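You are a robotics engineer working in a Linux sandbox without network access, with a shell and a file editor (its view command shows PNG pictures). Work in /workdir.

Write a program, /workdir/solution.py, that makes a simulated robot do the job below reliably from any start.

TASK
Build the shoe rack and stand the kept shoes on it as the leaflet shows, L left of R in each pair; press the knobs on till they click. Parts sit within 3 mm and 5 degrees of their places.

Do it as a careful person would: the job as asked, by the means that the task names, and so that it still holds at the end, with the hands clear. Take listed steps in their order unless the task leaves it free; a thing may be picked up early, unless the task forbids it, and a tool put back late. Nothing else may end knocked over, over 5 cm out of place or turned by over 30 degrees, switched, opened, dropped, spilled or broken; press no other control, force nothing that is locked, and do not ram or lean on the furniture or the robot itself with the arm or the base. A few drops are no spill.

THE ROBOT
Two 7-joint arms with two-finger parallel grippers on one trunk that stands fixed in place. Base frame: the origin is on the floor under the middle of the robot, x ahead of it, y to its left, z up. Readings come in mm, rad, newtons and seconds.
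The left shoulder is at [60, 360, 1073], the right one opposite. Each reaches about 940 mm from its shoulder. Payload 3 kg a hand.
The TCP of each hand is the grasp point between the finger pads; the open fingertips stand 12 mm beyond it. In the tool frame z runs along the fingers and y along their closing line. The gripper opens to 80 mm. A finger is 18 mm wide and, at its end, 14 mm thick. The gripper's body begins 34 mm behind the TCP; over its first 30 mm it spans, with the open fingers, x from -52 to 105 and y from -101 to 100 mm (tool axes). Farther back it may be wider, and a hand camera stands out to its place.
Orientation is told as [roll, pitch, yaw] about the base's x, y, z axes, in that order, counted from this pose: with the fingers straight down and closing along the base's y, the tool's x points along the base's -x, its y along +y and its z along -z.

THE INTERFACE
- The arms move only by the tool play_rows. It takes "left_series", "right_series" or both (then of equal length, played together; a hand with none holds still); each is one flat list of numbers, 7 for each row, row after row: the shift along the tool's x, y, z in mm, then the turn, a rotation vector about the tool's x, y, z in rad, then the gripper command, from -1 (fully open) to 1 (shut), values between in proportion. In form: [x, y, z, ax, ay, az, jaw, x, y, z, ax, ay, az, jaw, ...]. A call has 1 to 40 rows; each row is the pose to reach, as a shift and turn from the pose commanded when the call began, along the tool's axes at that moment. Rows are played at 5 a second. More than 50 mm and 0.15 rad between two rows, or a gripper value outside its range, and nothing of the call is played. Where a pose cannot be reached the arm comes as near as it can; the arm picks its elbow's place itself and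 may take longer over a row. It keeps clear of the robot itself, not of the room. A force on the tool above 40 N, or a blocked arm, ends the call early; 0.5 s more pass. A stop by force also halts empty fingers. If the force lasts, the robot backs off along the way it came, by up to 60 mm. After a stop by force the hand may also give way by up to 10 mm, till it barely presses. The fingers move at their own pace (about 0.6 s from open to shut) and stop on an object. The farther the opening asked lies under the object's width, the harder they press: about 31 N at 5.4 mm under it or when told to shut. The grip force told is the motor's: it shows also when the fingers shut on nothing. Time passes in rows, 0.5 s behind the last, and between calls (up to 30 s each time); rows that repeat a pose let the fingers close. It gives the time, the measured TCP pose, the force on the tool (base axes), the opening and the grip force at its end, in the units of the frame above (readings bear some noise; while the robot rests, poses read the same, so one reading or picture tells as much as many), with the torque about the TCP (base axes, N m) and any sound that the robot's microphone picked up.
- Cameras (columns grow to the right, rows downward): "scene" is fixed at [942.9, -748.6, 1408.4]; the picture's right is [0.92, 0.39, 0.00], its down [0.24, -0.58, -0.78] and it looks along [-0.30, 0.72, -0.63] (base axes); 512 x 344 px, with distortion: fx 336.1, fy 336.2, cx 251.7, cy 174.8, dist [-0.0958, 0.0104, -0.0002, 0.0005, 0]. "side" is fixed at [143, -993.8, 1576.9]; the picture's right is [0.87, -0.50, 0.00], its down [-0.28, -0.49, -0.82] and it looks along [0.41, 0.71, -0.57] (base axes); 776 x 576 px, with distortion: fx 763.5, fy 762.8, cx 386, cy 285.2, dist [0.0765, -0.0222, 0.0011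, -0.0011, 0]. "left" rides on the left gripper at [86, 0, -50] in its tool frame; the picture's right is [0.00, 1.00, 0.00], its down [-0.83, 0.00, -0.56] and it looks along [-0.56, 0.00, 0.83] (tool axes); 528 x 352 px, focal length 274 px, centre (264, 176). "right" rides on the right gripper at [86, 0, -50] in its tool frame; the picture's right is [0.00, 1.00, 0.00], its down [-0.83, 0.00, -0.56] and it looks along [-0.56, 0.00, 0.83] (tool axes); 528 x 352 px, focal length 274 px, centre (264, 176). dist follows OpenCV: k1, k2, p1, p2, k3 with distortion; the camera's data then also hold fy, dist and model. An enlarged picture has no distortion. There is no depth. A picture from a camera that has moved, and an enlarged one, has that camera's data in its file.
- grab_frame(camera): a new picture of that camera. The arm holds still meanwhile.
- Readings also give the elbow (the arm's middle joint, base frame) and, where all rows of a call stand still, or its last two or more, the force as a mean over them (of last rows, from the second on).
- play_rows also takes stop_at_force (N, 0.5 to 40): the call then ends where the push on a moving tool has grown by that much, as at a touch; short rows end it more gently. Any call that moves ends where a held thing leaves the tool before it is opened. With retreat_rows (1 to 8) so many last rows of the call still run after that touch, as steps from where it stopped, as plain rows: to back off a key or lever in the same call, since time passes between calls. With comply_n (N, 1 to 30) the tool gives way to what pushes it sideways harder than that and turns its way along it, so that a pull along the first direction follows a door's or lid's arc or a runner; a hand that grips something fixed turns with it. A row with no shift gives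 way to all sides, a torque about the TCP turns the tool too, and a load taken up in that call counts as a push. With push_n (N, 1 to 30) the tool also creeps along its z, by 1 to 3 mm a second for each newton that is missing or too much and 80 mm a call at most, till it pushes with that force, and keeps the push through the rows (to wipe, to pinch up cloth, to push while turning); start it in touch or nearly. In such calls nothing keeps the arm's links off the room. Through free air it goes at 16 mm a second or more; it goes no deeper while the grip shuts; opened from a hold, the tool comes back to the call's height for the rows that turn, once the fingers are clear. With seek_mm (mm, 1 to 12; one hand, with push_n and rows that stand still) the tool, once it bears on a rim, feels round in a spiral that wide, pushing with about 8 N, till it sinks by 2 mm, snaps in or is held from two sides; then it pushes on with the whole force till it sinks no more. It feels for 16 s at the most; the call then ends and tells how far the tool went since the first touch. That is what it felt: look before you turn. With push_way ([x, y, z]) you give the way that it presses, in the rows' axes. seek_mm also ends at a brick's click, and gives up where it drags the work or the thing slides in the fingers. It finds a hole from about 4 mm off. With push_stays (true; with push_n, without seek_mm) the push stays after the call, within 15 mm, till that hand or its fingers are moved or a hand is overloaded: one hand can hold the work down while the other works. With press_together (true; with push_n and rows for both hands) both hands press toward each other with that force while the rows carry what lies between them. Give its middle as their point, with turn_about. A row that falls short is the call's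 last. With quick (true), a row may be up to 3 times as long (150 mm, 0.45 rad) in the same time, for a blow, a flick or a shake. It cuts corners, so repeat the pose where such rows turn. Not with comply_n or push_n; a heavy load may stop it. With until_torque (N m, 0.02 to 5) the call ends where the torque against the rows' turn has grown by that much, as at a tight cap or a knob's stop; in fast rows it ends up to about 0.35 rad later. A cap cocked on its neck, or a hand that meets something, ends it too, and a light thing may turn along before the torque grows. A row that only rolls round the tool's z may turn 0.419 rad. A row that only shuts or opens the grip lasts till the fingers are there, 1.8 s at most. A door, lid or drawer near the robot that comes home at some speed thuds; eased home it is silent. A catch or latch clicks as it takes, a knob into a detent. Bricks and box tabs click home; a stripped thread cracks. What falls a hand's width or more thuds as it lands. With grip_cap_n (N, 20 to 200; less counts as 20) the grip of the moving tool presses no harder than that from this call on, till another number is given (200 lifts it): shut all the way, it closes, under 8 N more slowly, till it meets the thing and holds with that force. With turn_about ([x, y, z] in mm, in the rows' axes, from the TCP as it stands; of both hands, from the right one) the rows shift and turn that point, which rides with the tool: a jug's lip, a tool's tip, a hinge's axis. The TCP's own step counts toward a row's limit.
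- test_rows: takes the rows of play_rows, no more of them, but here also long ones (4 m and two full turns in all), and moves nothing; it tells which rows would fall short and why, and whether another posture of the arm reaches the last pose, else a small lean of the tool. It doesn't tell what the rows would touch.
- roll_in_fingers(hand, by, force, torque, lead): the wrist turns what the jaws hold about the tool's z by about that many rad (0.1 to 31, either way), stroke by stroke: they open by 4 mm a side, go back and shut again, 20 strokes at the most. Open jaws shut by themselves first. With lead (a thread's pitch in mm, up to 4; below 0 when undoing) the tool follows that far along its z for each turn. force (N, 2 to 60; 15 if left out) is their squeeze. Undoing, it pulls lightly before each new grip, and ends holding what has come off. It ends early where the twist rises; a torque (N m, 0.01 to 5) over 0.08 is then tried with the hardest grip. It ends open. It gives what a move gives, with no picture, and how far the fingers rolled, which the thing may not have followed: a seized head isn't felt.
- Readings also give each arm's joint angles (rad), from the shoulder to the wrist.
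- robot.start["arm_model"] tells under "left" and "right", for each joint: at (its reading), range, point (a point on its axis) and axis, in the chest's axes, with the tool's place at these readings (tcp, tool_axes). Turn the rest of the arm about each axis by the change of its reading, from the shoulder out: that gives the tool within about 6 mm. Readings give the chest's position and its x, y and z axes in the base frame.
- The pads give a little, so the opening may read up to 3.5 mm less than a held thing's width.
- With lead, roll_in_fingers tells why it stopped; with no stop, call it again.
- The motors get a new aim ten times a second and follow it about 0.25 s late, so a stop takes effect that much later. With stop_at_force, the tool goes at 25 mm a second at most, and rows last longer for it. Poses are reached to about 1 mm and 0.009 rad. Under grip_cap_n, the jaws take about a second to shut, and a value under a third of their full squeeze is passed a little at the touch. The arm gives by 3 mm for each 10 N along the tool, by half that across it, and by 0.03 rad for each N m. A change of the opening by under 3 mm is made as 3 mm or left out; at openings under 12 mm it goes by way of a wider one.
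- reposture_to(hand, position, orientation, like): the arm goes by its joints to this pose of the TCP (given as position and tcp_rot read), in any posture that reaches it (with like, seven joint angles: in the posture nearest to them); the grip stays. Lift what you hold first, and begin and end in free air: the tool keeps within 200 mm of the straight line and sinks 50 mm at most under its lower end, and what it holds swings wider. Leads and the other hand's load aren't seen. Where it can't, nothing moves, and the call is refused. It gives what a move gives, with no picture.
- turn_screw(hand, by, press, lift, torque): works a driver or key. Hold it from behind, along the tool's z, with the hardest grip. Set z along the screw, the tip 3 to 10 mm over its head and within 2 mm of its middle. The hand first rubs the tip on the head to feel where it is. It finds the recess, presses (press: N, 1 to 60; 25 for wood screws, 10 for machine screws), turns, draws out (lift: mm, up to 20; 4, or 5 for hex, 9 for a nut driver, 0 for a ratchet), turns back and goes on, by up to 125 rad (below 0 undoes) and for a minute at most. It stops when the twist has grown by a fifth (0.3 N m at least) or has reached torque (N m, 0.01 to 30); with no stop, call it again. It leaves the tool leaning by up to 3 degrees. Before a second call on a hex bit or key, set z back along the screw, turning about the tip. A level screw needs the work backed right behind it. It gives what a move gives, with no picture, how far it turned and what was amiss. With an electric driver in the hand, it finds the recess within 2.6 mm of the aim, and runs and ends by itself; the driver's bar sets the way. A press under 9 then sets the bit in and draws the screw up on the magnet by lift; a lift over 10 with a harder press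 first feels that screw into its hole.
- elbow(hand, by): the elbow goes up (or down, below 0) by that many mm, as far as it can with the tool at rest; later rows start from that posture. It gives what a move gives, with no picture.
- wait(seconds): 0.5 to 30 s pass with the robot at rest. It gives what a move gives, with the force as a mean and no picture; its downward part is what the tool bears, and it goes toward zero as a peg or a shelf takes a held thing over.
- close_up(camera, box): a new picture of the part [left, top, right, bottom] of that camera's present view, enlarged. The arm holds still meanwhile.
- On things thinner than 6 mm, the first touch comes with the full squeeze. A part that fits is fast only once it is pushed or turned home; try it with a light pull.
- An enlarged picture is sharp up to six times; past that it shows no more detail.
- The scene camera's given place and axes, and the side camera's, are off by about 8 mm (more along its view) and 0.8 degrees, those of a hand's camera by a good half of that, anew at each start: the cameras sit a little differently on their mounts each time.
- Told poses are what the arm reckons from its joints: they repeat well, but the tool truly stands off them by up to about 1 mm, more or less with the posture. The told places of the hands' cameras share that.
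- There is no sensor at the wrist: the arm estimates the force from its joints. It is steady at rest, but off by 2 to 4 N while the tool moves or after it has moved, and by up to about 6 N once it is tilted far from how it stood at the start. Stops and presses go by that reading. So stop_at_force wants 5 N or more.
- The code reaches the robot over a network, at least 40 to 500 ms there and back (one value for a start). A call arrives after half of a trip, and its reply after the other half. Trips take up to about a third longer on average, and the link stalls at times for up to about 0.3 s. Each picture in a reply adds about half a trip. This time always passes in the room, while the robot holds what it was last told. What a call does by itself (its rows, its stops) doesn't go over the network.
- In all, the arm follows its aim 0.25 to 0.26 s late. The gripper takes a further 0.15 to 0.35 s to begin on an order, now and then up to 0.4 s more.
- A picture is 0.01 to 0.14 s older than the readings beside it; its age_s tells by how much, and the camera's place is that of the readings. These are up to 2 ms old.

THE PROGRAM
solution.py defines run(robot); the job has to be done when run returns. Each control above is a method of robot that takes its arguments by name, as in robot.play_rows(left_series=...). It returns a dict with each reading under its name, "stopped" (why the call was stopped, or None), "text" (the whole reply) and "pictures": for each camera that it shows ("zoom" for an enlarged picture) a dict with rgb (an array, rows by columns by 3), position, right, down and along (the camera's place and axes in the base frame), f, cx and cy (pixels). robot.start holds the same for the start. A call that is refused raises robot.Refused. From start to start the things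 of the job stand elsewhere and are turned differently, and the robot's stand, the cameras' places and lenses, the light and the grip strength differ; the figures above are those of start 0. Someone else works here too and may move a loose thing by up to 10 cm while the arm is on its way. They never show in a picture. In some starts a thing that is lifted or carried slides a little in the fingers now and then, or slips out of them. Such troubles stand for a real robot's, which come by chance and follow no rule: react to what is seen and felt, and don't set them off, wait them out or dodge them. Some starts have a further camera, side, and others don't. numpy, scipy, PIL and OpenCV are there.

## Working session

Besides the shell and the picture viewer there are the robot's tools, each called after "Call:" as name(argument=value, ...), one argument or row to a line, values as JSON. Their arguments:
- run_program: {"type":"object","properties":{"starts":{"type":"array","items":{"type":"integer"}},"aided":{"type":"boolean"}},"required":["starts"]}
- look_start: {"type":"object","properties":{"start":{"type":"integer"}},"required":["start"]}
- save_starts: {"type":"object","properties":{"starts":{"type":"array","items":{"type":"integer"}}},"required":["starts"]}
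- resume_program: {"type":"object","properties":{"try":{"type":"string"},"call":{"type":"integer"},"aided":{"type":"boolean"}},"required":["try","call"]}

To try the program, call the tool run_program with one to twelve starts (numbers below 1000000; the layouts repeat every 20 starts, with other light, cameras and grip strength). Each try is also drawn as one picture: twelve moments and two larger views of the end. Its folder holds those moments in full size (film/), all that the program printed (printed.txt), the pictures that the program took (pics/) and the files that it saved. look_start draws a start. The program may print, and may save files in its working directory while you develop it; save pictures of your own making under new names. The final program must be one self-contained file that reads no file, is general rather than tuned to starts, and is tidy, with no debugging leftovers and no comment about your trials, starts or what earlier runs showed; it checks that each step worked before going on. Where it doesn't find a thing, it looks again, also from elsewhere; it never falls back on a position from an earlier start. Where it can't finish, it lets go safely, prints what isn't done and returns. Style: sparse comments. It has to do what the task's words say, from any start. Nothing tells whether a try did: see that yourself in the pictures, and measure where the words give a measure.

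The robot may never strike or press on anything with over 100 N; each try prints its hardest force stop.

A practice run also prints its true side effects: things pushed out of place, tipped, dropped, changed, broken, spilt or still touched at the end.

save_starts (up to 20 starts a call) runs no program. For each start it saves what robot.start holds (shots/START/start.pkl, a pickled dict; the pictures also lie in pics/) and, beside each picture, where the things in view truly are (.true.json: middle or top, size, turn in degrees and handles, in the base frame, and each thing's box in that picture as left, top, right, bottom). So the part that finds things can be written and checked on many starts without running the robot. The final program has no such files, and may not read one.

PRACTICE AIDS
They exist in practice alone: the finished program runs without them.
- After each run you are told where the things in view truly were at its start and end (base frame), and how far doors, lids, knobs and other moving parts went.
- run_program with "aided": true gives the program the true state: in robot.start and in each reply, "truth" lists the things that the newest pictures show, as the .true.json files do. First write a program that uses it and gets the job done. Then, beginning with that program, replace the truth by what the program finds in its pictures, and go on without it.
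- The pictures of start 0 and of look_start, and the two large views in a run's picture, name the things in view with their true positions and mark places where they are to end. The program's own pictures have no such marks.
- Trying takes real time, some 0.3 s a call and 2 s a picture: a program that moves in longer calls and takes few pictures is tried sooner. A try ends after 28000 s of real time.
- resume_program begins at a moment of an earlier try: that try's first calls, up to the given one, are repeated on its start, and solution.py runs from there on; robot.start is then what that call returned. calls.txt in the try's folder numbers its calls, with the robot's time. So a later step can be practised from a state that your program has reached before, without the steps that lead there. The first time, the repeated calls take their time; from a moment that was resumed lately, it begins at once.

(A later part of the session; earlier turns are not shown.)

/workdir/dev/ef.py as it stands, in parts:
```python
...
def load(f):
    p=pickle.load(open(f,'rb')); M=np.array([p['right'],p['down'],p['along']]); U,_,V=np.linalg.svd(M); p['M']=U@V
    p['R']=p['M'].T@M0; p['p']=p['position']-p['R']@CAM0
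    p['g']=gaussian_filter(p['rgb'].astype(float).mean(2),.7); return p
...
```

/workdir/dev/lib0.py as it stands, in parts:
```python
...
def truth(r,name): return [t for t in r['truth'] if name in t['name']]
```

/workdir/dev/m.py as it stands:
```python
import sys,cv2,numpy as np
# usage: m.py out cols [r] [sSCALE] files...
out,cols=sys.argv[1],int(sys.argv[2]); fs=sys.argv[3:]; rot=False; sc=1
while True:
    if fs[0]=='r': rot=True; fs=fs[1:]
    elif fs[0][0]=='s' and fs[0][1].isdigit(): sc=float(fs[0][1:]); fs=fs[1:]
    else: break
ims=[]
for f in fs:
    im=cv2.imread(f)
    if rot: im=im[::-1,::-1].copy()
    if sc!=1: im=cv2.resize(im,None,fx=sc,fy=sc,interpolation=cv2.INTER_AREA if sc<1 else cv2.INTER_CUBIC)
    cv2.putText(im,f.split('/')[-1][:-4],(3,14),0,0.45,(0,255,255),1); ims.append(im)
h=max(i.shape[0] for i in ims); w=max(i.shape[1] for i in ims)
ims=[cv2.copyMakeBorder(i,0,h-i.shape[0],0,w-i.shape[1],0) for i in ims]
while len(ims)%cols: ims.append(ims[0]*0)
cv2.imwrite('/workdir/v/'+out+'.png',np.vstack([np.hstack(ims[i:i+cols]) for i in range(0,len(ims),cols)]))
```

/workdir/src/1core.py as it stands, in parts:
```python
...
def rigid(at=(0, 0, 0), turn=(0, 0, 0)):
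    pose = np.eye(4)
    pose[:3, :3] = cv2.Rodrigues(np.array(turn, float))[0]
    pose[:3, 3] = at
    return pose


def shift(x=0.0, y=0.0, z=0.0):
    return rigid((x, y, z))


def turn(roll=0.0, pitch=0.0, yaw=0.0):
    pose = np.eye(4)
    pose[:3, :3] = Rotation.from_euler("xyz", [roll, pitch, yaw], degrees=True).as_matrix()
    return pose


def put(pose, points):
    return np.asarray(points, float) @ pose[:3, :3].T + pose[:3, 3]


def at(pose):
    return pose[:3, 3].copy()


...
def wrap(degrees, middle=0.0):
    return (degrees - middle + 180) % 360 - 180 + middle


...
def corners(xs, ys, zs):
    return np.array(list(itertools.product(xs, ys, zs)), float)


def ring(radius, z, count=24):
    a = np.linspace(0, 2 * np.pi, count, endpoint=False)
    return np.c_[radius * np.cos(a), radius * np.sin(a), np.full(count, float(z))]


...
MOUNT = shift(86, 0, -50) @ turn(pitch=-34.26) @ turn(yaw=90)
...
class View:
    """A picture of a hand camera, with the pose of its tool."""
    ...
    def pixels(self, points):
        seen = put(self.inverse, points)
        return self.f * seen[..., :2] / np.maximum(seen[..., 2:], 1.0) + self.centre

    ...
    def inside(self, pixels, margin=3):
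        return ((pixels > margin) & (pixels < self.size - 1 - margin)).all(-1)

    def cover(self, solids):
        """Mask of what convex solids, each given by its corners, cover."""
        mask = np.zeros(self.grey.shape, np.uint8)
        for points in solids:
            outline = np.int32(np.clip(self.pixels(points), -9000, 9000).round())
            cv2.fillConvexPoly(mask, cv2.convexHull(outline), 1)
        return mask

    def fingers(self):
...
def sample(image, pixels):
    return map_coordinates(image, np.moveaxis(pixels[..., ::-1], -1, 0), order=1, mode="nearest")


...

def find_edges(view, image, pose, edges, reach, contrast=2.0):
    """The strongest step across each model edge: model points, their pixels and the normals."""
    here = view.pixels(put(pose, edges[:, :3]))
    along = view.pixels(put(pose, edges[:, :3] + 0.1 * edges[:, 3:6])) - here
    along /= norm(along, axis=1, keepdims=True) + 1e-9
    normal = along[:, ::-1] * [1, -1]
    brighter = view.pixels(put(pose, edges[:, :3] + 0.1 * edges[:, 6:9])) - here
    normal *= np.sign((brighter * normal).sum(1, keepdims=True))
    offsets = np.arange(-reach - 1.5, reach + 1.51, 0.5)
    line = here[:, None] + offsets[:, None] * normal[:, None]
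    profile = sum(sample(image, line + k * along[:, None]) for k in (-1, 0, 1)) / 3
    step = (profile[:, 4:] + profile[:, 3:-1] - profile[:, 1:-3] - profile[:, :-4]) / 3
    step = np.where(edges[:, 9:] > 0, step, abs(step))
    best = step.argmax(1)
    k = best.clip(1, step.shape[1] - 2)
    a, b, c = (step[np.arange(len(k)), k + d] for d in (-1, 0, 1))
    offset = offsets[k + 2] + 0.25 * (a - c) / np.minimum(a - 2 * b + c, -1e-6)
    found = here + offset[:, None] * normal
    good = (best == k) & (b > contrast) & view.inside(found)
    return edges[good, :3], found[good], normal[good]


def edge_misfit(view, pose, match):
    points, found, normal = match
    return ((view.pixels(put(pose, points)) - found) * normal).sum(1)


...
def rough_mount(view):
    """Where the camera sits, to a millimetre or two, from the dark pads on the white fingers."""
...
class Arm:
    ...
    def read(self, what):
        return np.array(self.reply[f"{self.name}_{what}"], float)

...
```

Call:
run_program(
  starts=[5,3],
  aided=true,
)

```text
start 5: the program ran to its end; ended at 103 s after 102 calls; force stops 0; side effects: none; picture: runs/008_start5/film.png
truly, at the start (base frame, mm): shoe rack base middle [685.0, 49.0, 757.0], turned -89.0 degrees; slatted rack shelf middle [676.0, 472.0, 751.0], turned -114.0 degrees; rack post middle [490.0, 287.0, 823.0], turned -90.0 degrees; rack post middle [565.0, 287.0, 823.0], turned -90.0 degrees; rack post middle [640.0, 287.0, 823.0], turned -90.0 degrees; rack post middle [715.0, 287.0, 823.0], turned -90.0 degrees; toddler boot middle [669.0, -345.0, 784.0], turned -85.0 degrees; toddler boot middle [504.0, -181.0, 784.0], turned -92.0 degrees; toddler strap shoe middle [506.0, -265.0, 767.0], turned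 -86.0 degrees; toddler strap shoe middle [666.0, -179.0, 767.0], turned -91.0 degrees; toddler trainer middle [507.0, -348.0, 774.0], turned -93.0 degrees; toddler trainer middle [668.0, -262.0, 774.0], turned -87.0 degrees; rack knob middle [502.0, 147.0, 756.0], turned 88.0 degrees; rack knob middle [500.0, 93.0, 756.0], turned 88.0 degrees; rack knob middle [498.0, 39.0, 756.0], turned 88.0 degrees; rack knob middle [495.0, -15.0, 756.0], turned 88.0 degrees
truly, at the end (base frame, mm): shoe rack base middle [685.0, 49.0, 757.0], turned -89.0 degrees; slatted rack shelf middle [676.0, 472.0, 751.0], turned -114.0 degrees; rack post middle [490.0, 287.0, 823.0], turned -90.0 degrees; rack post middle [565.0, 287.0, 823.0], turned -90.0 degrees; rack post middle [640.0, 287.0, 823.0], turned -90.0 degrees; rack post middle [715.0, 287.0, 823.0], turned -90.0 degrees; toddler boot middle [669.0, -345.0, 784.0], turned -85.0 degrees; toddler boot middle [504.0, -181.0, 784.0], turned -92.0 degrees; toddler strap shoe middle [506.0, -265.0, 767.0], turned -86.0 degrees; toddler strap shoe middle [666.0, -179.0, 767.0], turned -91.0 degrees; toddler trainer middle [507.0, -348.0, 774.0], turned -93.0 degrees; toddler trainer middle [668.0, -262.0, 774.0], turned -87.0 degrees; rack knob middle [502.0, 147.0, 756.0], turned 88.0 degrees; rack knob middle [500.0, 93.0, 756.0], turned 88.0 degrees; rack knob middle [498.0, 39.0, 756.0], turned 88.0 degrees; rack knob middle [495.0, -15.0, 756.0], turned 88.0 degrees
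True [-4.15559853 -1.63855908  1.05110406] [0.32946016 0.34166557 0.27639027]
True [-3.10676898 -1.4176331   8.95178579] [-0.14511942  0.15829482  0.10455335]
687 True; 692 True; 697 True; 702 True; 707 True; 712 True; 717 True; 722 True; 727 False; 732 False; 687 True; 692 True; 697 True; 702 True; 707 True; 712 True; 717 True; 722 True; 727 False; 732 False; every row is in reach

start 3: the program ran to its end; ended at 110 s after 102 calls; force stops 0; side effects: none; picture: runs/008_start3/film.png
truly, at the start (base frame, mm): shoe rack base middle [653.0, -47.0, 757.0], turned -92.0 degrees; slatted rack shelf middle [693.0, 367.0, 751.0], turned -95.0 degrees; rack post middle [498.0, 185.0, 823.0], turned -93.0 degrees; rack post middle [573.0, 182.0, 823.0], turned -93.0 degrees; rack post middle [648.0, 178.0, 823.0], turned -93.0 degrees; rack post middle [723.0, 175.0, 823.0], turned -93.0 degrees; toddler boot middle [691.0, -458.0, 784.0], turned -88.0 degrees; toddler boot middle [535.0, -285.0, 784.0], turned -95.0 degrees; toddler strap shoe middle [532.0, -369.0, 767.0], turned -89.0 degrees; toddler strap shoe middle [697.0, -291.0, 767.0], turned -94.0 degrees; toddler trainer middle [529.0, -452.0, 774.0], turned -96.0 degrees; toddler trainer middle [694.0, -374.0, 774.0], turned -90.0 degrees; rack knob middle [468.0, 7.0, 756.0], turned 98.0 degrees; rack knob middle [476.0, -46.0, 756.0], turned 98.0 degrees; rack knob middle [483.0, -100.0, 756.0], turned 98.0 degrees; rack knob middle [490.0, -153.0, 756.0], turned 98.0 degrees
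truly, at the end (base frame, mm): shoe rack base middle [653.0, -47.0, 757.0], turned -92.0 degrees; slatted rack shelf middle [693.0, 367.0, 751.0], turned -95.0 degrees; rack post middle [498.0, 185.0, 823.0], turned -93.0 degrees; rack post middle [573.0, 182.0, 823.0], turned -93.0 degrees; rack post middle [648.0, 178.0, 823.0], turned -93.0 degrees; rack post middle [723.0, 175.0, 823.0], turned -93.0 degrees; toddler boot middle [691.0, -458.0, 784.0], turned -88.0 degrees; toddler boot middle [535.0, -285.0, 784.0], turned -95.0 degrees; toddler strap shoe middle [532.0, -369.0, 767.0], turned -89.0 degrees; toddler strap shoe middle [697.0, -291.0, 767.0], turned -94.0 degrees; toddler trainer middle [529.0, -452.0, 774.0], turned -96.0 degrees; toddler trainer middle [694.0, -374.0, 774.0], turned -90.0 degrees; rack knob middle [468.0, 7.0, 756.0], turned 98.0 degrees; rack knob middle [476.0, -46.0, 756.0], turned 98.0 degrees; rack knob middle [483.0, -100.0, 756.0], turned 98.0 degrees; rack knob middle [490.0, -153.0, 756.0], turned 98.0 degrees
True [-4.7722937  -1.52634277 -2.52164855] [-0.05612962  0.12589641 -0.43704072]
True [ 1.51551289 -2.61251906 -3.71607723] [-0.00586361 -0.22862097  0.14722653]
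687 True; 692 True; 697 True; 702 True; 707 True; 712 True; 717 True; 722 True; 727 False; 732 False; 687 True; 692 True; 697 True; 702 True; 707 True; 712 True; 717 True; 722 True; 727 False; 732 False; every row is in reach
```

```bash
cd /workdir/runs/008_start5;  python3 ../../dev/m.py a 6 r s0.5 v*shoe[01368]_?.png v*shoe7_?.png
```

```text
(no output)
```

View /workdir/v/a.png

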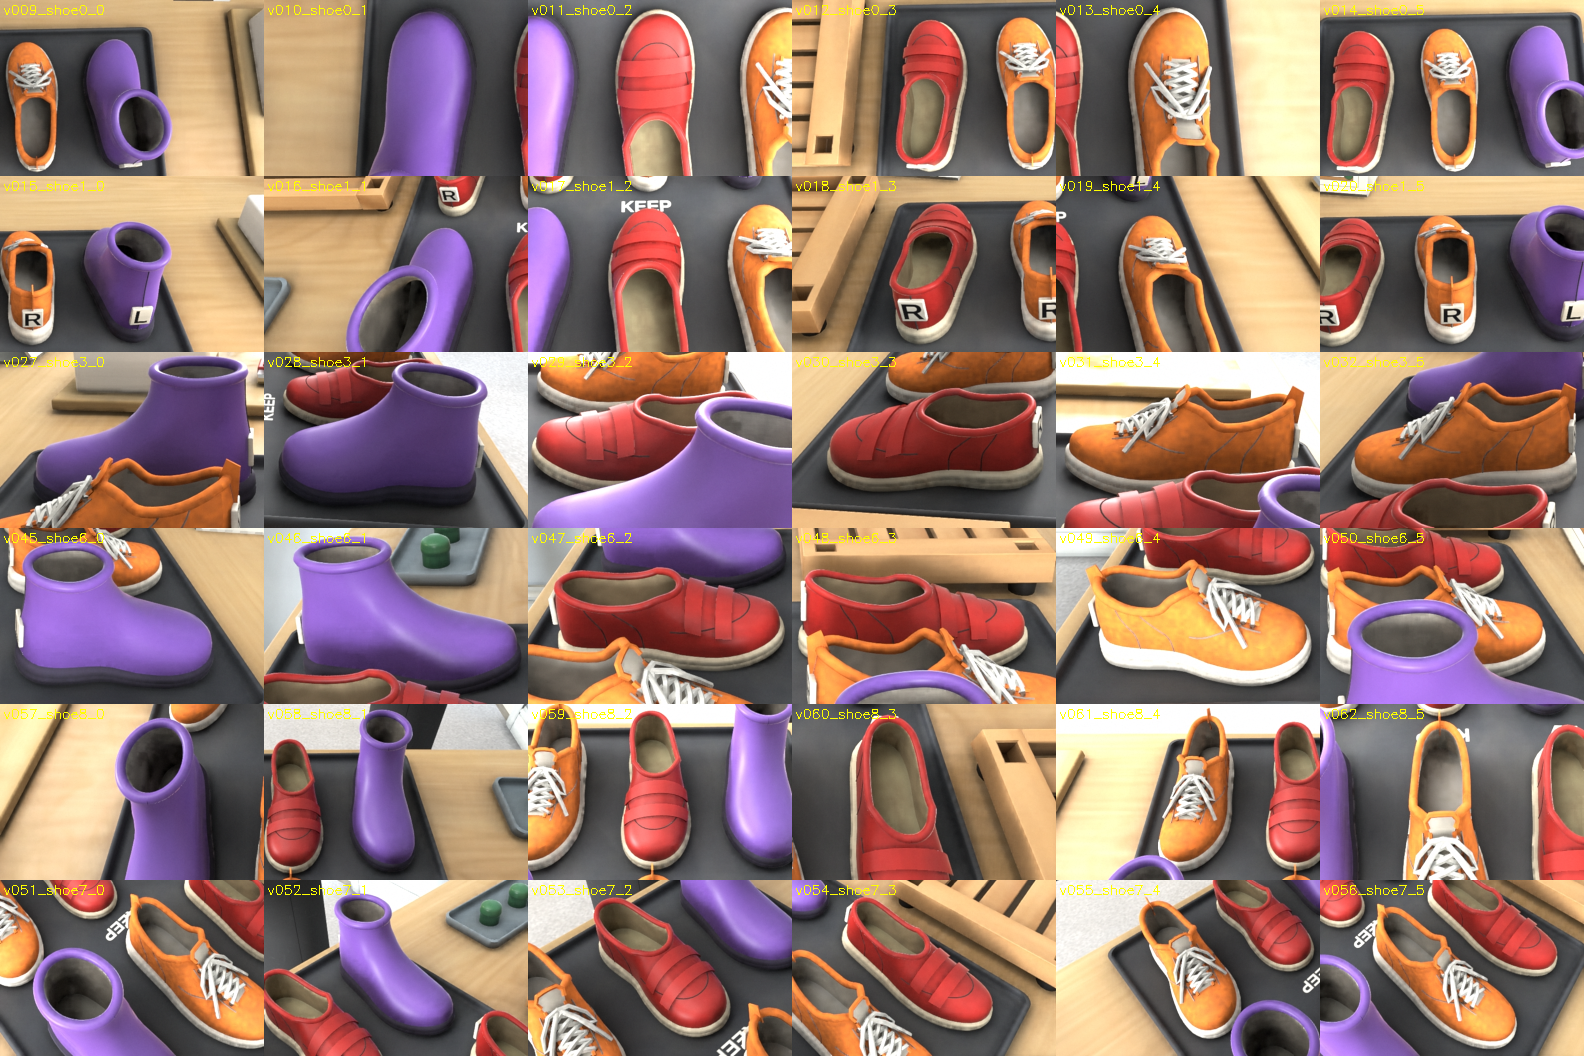

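```bash
cd /workdir; cat > dev/u.py <<'E'
import pickle,glob,json,sys,os
_src=''.join(open(f).read() for f in sorted(glob.glob('/workdir/src/[0-9]*.py')))
exec(compile(_src,'/workdir/dev/all.py','exec')); open('/workdir/dev/all.py','w').write(_src)
np.set_printoptions(precision=2,suppress=True,linewidth=170)
def lv(f):
    f=glob.glob(f)[0] if '*' in f else f
    f=os.path.splitext(f)[0]; d=pickle.load(open(f+'.pk','rb')); d['rgb']=cv2.imread(f+'.png')[:,:,::-1]
    v=View(d,d['mount'],d['width']); v.truth=d['truth']; v.raw=d['rgb']; v.file=f; return v
def sv(s,cam):
    d=pickle.load(open(f'/workdir/shots/{s}/start.pkl','rb')); p=d['pictures'][cam]
    v=View(p,MOUNT,79.9); v=View(p,rough_mount(v),79.9); v.raw=p['rgb']; v.truth=json.load(open(f'/workdir/shots/{s}/pics/000_{cam}.true.json'))['things']; return v
def tpose(t,top=False):
    return rigid([*t['centre'][:2],t['foot_top_z'][int(top)]])@turn(yaw=t['yaw']+(0 if 'shelf' in t['name'] else 90))
def canvas(v,S=1): return cv2.resize(np.ascontiguousarray(v.raw[:,:,::-1]),None,fx=S,fy=S,interpolation=cv2.INTER_CUBIC)
def dots(im,pts,col=(0,255,0),S=1,r=14):
    for u in pts:
        if abs(u).max()<5000: cv2.circle(im,tuple(int(round(((a+.5)*S-.5)*16)) for a in u),r,col,-1,cv2.LINE_AA,4)
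    return im
def sheet(ims,cols,name='a',scale=1):
    ims=list(ims); h=max(i.shape[0] for i in ims); w=max(i.shape[1] for i in ims)
    ims=[cv2.copyMakeBorder(i if i.ndim==3 else np.dstack([i]*3),0,h-i.shape[0],0,w-i.shape[1],0) for i in ims]
    while len(ims)%cols: ims.append(ims[0]*0)
    im=np.vstack([np.hstack(ims[i:i+cols]) for i in range(0,len(ims),cols)])
    cv2.imwrite(f'/workdir/v/{name}.png',cv2.resize(im,None,fx=scale,fy=scale,interpolation=cv2.INTER_AREA))
E
cat > dev/col.py <<'E'
from u import *
im=np.zeros((400,1200,3),np.uint8)
for s in range(20):
  for cam in('left','right'):
    v=sv(s,cam); hsv=cv2.cvtColor(v.rgb/255,cv2.COLOR_RGB2HSV); o={}; F=v.fingers()
    for t in v.truth:
        n=t['name'].split()[-1]
        P={'boot':corners((0,20,40),(-10,0,10),[30]),'shoe':corners((20,30,40),(-10,0,10),[28]),'trainer':np.r_[corners((45,50,55),(-8,0,8),[24])],'base':corners((-58,-29,0,29,58),(-100,0,100),[22]),'knob':corners((-4,0,4),(-4,0,4),(10,20))}.get(n)
        if P is None: continue
        u=v.pixels(put(tpose(t),P)); u=u[v.inside(u)].round().astype(int); u=u[F[u[:,1],u[:,0]]==0]
        if n=='trainer' and t['centre'][0]-v.camera[0,3]>220: continue
        if len(u)>5:
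            c=hsv[u[:,1],u[:,0]]; c[:,0]=wrap(c[:,0],140); o.setdefault(n,[]).append(c)
    u=v.pixels(put(v.tool,corners([8.7],(-52,52),(-2,2,6)))).round().astype(int); w=np.median(v.rgb[u[:,1],u[:,0]],0)
    if cam=='right' or s<4: print(s,cam[0],w.round().astype(int),' '.join(f"{n[:4]} {np.median(c:=np.vstack(o[n]),0)[0]:.0f}/{np.median(c,0)[1]:.2f}/{np.median(c,0)[2]:.2f}" for n in('base','trainer','shoe','boot','knob') if n in o))
E
cd dev; python3 col.py
```

```text
0 l [159 167 165] base 34/0.43/0.57 shoe 1/0.49/0.45 knob 140/0.39/0.34
0 r [189 196 193] base 33/0.45/0.70 shoe 1/0.63/0.60 boot 263/0.43/0.46 knob 139/0.39/0.42
1 l [167 181 188] base 33/0.41/0.57 shoe 0/0.64/0.43 knob 146/0.40/0.36
1 r [163 175 186] base 32/0.38/0.48 trai 24/0.69/0.69 shoe -1/0.68/0.45 boot 256/0.51/0.46
2 l [188 197 199] base 34/0.41/0.75 knob 144/0.40/0.46
2 r [173 176 171] base 32/0.46/0.66 trai 24/0.70/0.85 shoe 1/0.69/0.63 boot 265/0.42/0.38 knob 139/0.40/0.45
3 l [153 168 177] base 33/0.41/0.54
3 r [152 157 163] base 30/0.49/0.55 trai 22/0.72/0.80 shoe 1/0.70/0.50 boot 267/0.45/0.34 knob 139/0.38/0.37
4 r [188 193 191] base 32/0.45/0.58 trai 23/0.71/0.74 shoe 2/0.71/0.48 boot 262/0.49/0.45 knob 138/0.37/0.41
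5 r [255 255 255] base 32/0.46/0.94 trai 32/0.63/1.00 shoe 2/0.69/0.82 boot 265/0.47/0.73 knob 134/0.36/0.60
6 r [193 191 179] trai 24/0.74/0.82 shoe 3/0.74/0.53 boot 268/0.46/0.43
7 r [183 188 179] trai 25/0.73/0.76 shoe 3/0.72/0.50 boot 264/0.46/0.51
8 r [144 149 147] base 33/0.47/0.48 trai 24/0.74/0.60 shoe 2/0.73/0.41 boot 264/0.50/0.41
9 r [171 177 180] base 31/0.45/0.56 trai 24/0.69/0.78 shoe 1/0.70/0.53 boot 262/0.51/0.57
10 r [174 178 169] base 32/0.52/0.52 trai 24/0.75/0.69 shoe 4/0.74/0.43 boot 267/0.45/0.38 knob 129/0.38/0.32
11 r [184 181 178] base 31/0.46/0.55 trai 23/0.73/0.77 shoe 2/0.72/0.45 boot 266/0.48/0.45
12 r [161 172 177] base 34/0.45/0.62 trai 25/0.69/0.90 shoe 1/0.69/0.59 boot 260/0.47/0.59 knob 144/0.43/0.44
13 r [160 169 173] base 33/0.42/0.53 trai 23/0.71/0.67 shoe 1/0.69/0.40 boot 259/0.50/0.50 knob 145/0.40/0.38
14 r [148 147 142] base 31/0.50/0.46 trai 23/0.75/0.63 shoe 2/0.76/0.39 boot 268/0.50/0.39
15 r [157 163 172] trai 23/0.68/0.79 shoe -0/0.70/0.51 boot 260/0.51/0.53
16 r [215 216 206] base 34/0.46/0.63 trai 25/0.72/0.87 shoe 2/0.70/0.60 boot 264/0.47/0.55 knob 139/0.40/0.43
17 r [174 178 173] base 33/0.46/0.58 trai 24/0.72/0.72 shoe 2/0.72/0.46 boot 263/0.48/0.45
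18 r [163 161 153] trai 24/0.74/0.60 shoe 3/0.74/0.38 boot 264/0.49/0.38
19 r [143 145 137] base 32/0.52/0.48 trai 24/0.76/0.68 shoe 3/0.76/0.43 boot 269/0.45/0.35 knob 131/0.42/0.35
```

```bash
cd /workdir; python3 - <<'E'
s=open('src/1core.py').read()
old=s[s.index('def find_edges'):s.index('def edge_misfit')]
new='''def find_steps(view, image, points, here, normal, reach, contrast, signed=True):
    """The strongest rise along each normal: the model points that have one, its pixels, the normals."""
    along = normal[:, ::-1] * [1, -1]
    offsets = np.arange(-reach - 1.5, reach + 1.51, 0.5)
    line = here[:, None] + offsets[:, None] * normal[:, None]
    profile = sum(sample(image, line + k * along[:, None]) for k in (-1, 0, 1)) / 3
    step = (profile[:, 4:] + profile[:, 3:-1] - profile[:, 1:-3] - profile[:, :-4]) / 3
    step = np.where(signed, step, abs(step))
    best = step.argmax(1)
    k = best.clip(1, step.shape[1] - 2)
    a, b, c = (step[np.arange(len(k)), k + d] for d in (-1, 0, 1))
    offset = offsets[k + 2] + 0.25 * (a - c) / np.minimum(a - 2 * b + c, -1e-6)
    found = here + offset[:, None] * normal
    good = (best == k) & (b > contrast) & view.inside(found)
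    return points[good], found[good], normal[good]


def find_edges(view, image, pose, edges, reach, contrast=2.0):
    here = view.pixels(put(pose, edges[:, :3]))
    along = view.pixels(put(pose, edges[:, :3] + 0.1 * edges[:, 3:6])) - here
    normal = along[:, ::-1] * [1, -1] / (norm(along, axis=1, keepdims=True) + 1e-9)
    brighter = view.pixels(put(pose, edges[:, :3] + 0.1 * edges[:, 6:9])) - here
    normal *= np.sign((brighter * normal).sum(1, keepdims=True))
    return find_steps(view, image, edges[:, :3], here, normal, reach, contrast, edges[:, 9:] > 0)


'''
open('src/1core.py','w').write(s.replace(old,new))
E
cat > src/2see.py <<'E'


# ---------------------------------------------------------------- shoes and knobs

# hue, how far it may stray, and the least saturation
COLOURS = {"boot": (263, 45, 0.27), "strap shoe": (1, 15, 0.42),
           "trainer": (27, 18, 0.56), "knob": (138, 50, 0.2)}

# The coloured upper of a left shoe in slices, toe along +x:
# height, heel end, toe end, half width at either end, bend, roundness, rise of the ends
SLICES = {
    "boot": [[11, -62, 64, 19, 27, 3, .8, 0], [20, -63, 63, 19, 27, 3, .8, 0], [30, -63, 56, 19, 23, 3, .8, 0], [38, -63, 36, 19, 17, 2, .8, 0], [48, -63, 10, 19, 16, 0, .9, 0], [60, -63, -7, 19, 18, 0, 1, 0], [73, -63, -12, 19, 19, 0, 1, 0], [76, -66, -9, 22, 22, 0, 1, 0], [79, -65, -10, 21, 21, 0, 1, 0]],
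    "strap shoe": [[10, -63, 64, 17, 27, 3, .8, 0], [18, -63, 63, 17, 26, 3, .8, 0], [27, -63, 55, 17, 22, 3, .8, 0], [34, -63, 32, 17, 18, 2, .8, 0], [43, -62, 8, 16, 19, 0, .8, 0]],
    "trainer": [[11, -63, 64, 17, 26, 3, .8, 0], [19, -63, 63, 17, 25, 3, .8, 0], [28, -63, 55, 17, 21, 3, .8, 0], [36, -63, 30, 17, 17, 2, .8, 0], [44, -62, -2, 16, 18, 0, .8, 8]],
}
KNOB = np.array([ring(r, z, 72) for r, z in
                 ((11.7, 0), (11.7, 4), (11.7, 8), (11.7, 12), (12.5, 15), (12.5, 18),
                  (12.2, 20.5), (11, 22.6), (8.5, 24.1), (4.5, 24.9))])


def upper(slices, side=1):
    """Rings of points over a shoe's upper; side is 1 for a left shoe, -1 for a right one, 0 for either."""
    slices = np.array(slices, float)
    steps = np.arange(0, len(slices) - 0.99, 1 / 3)
    z, heel, toe, back, front, bend, power, rise = (
        np.interp(steps, np.arange(len(slices)), column)[:, None] for column in slices.T)
    a = np.linspace(0, 2 * np.pi, 120, endpoint=False) + 0.02
    s = np.sign(np.cos(a)) * abs(np.cos(a)) ** power
    t = (s + 1) / 2
    y = (back + (front - back) * t * t * (3 - 2 * t)) * np.sin(a) - side * bend * t ** 3
    return np.stack([heel + (toe - heel) * t, y, z + rise * s ** 4], -1)


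def tint(view, kind):
    """How strongly each pixel shows the colour of that kind of thing."""
    hue, stray, _ = COLOURS[kind]
    hsv = cv2.cvtColor(view.rgb / 255, cv2.COLOR_RGB2HSV)
    near = np.clip(2.5 * (1 - abs(wrap(hsv[..., 0] - hue)) / stray), 0, 1)
    return near * hsv[..., 1] * hsv[..., 2] / (hsv[..., 2] + 0.03)


def find_outline(view, image, pose, rings, reach):
    """Matches the outline of a solid made of rings; also tells how many points were in sight."""
    world = put(pose, rings)
    solid = view.cover(np.r_[a, b] for a, b in zip(world, world[1:]))
    soft = cv2.GaussianBlur(solid.astype(np.float32), (0, 0), 2.5)
    points, here = rings.reshape(-1, 3), view.pixels(world.reshape(-1, 3))
    depth = sample(soft, here)
    hidden = cv2.dilate(view.fingers(), np.ones((7, 7), np.uint8))
    keep = np.flatnonzero((depth < 0.7) & view.inside(here, 6) & (sample(hidden, here) == 0))
    keep = keep[np.argsort(depth[keep])]
    keep = keep[np.unique(here[keep] // 6 @ [1, 1000], return_index=True)[1]]
    normal = np.transpose([sample(slope, here[keep]) for slope in np.gradient(soft)[::-1]])
    normal /= norm(normal, axis=1, keepdims=True) + 1e-9
    return find_steps(view, image, points[keep], here[keep], normal, reach, 0.03), len(keep)
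E
cat > dev/shape.py <<'E'
from u import *
kind=sys.argv[1]; idx={'boot':(0,1),'strap shoe':(2,3),'trainer':(4,5)}[kind]
D=[];P0=[]
for r in('008_start5','008_start3'):
    T=[t for t in pickle.load(open(f'../runs/{r}/truth.pkk','rb')) if 'toddler' in t['name']]
    for i,side in zip(idx,(1,-1)):
        P0.append(tpose(T[i]))
        for f in sorted(glob.glob(f'../runs/{r}/v*shoe?_{i}.png')):
            v=lv(f); D.append((v,tint(v,kind),len(P0)-1,side))
S0=np.array(SLICES[kind],float); S=S0.copy(); X=np.zeros((4,4)); n=S.size
def poses(X): return [p@shift(*x[:3])@turn(yaw=x[3]) for p,x in zip(P0,X)]
for it,reach in enumerate([14,12,10,8,6,5,4,4]):
    P=poses(X); M=[]
    for v,im,k,side in D:
        R=upper(S,side); (pts,q,nn),c=find_outline(v,im,P[k],R,reach)
        from scipy.spatial import cKDTree
        M.append((cKDTree(R.reshape(-1,3)).query(pts)[1],q,nn))
    def raw(z):
        S=z[:n].reshape(S0.shape); P=poses(z[n:].reshape(4,4)); R={s:upper(S,s).reshape(-1,3) for s in(1,-1)}
        return np.concatenate([edge_misfit(v,P[k],(R[side][m[0]],m[1],m[2]))*norm(at(v.camera)-at(P[k]))/v.f for (v,im,k,side),m in zip(D,M)])
    def res(z):
        r=raw(z)/(reach/10); S=z[:n].reshape(S0.shape)
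        return np.r_[np.sign(r)*np.sqrt(np.log1p(r*r))*.3,((S-S0)/[1.5,2,4,2,3,2,.1,2]).ravel(),(np.diff(S-S0,axis=0)/[2,1,5,1,3,1,.1,2]).ravel(),z[n:]/.35,z[n:].reshape(4,4).mean(0)/.03]
    z=least_squares(res,np.r_[S.ravel(),X.ravel()],max_nfev=5,x_scale='jac').x; S=z[:n].reshape(S0.shape); X=z[n:].reshape(4,4)
print(kind,np.median(abs(raw(z))),X.round(1).tolist())
print(json.dumps([[round(a,2 if j==6 else 1) for j,a in enumerate(r)] for r in S.tolist()]))
json.dump([[round(a,2 if j==6 else 1) for j,a in enumerate(r)] for r in S.tolist()],open(f'shape_{kind[0]}.json','w'))
P=poses(X); ims=[]
for v,im,k,side in [D[i] for i in(0,12,6,34)]:
    (pts,q,nn),c=find_outline(v,im,P[k],upper(S,side),8); ims.append(dots(canvas(v),v.pixels(put(P[k],pts)),r=22))
sheet(ims,4,'sh_'+kind[0],.75)
E
cd dev; export OMP_NUM_THREADS=1 OPENBLAS_NUM_THREADS=1; python3 shape.py boot & python3 shape.py 'strap shoe'; python3 shape.py trainer; wait; cd ../v; python3 ../dev/m.py a 1 sh_?.png
```

```text
strap shoe 0.49324768506721306 [[-0.5, 0.2, 0.4, 0.0], [-0.1, -0.0, 0.7, -0.0], [0.3, 0.2, -0.8, 0.1], [0.4, -0.3, -0.2, -0.1]]
[[9.2, -64.2, 64.5, 18.5, 27.4, 3.8, 0.62, 2.9], [18.5, -63.3, 63.7, 18.6, 28.9, 3.9, 0.77, 2.7], [25.8, -63.0, 52.8, 18.5, 24.3, 2.5, 0.76, 0.4], [32.5, -63.1, 27.8, 18.6, 18.9, 0.3, 0.71, 0.7], [41.4, -63.8, 2.7, 17.9, 18.6, -2.3, 0.55, 3.4]]
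boot 0.4786371938416742 [[-0.3, 0.4, 0.4, -0.2], [-0.1, -0.7, 0.5, 0.1], [0.2, 0.7, -0.5, -0.1], [0.2, -0.4, -0.5, 0.3]]
[[11.3, -63.1, 64.4, 20.3, 30.3, 4.2, 0.64, 1.0], [20.0, -63.0, 65.2, 20.7, 28.2, 4.3, 0.64, 0.9], [27.9, -62.6, 61.0, 21.4, 23.7, 3.6, 0.68, -0.8], [35.7, -63.2, 33.9, 22.7, 18.0, 1.0, 0.63, -1.5], [46.9, -62.5, 10.9, 21.7, 17.9, -1.3, 0.82, -1.2], [59.9, -61.2, -3.5, 20.9, 19.3, -1.5, 0.97, -0.4], [73.4, -60.9, -8.6, 20.5, 19.6, -1.7, 1.0, 0.1], [77.5, -63.3, -7.2, 23.6, 23.8, -1.9, 1.0, 0.2], [80.3, -61.9, -6.5, 22.4, 23.4, -2.6, 0.98, 0.5]]
trainer 0.46092003909097923 [[-0.2, 0.4, 0.4, 0.1], [-0.3, -0.2, 0.5, 0.1], [0.2, 0.4, -0.7, -0.1], [0.3, -0.5, -0.2, -0.0]]
[[11.5, -63.5, 64.6, 17.4, 27.6, 4.1, 0.71, 3.2], [20.4, -63.1, 64.1, 17.0, 25.1, 4.3, 0.67, 2.5], [27.5, -63.0, 54.0, 17.5, 20.7, 2.9, 0.73, 0.1], [36.1, -63.6, 28.6, 18.2, 15.6, 1.7, 0.72, 0.2], [46.8, -63.1, -0.4, 18.1, 18.6, -0.3, 0.64, 9.6]]
```

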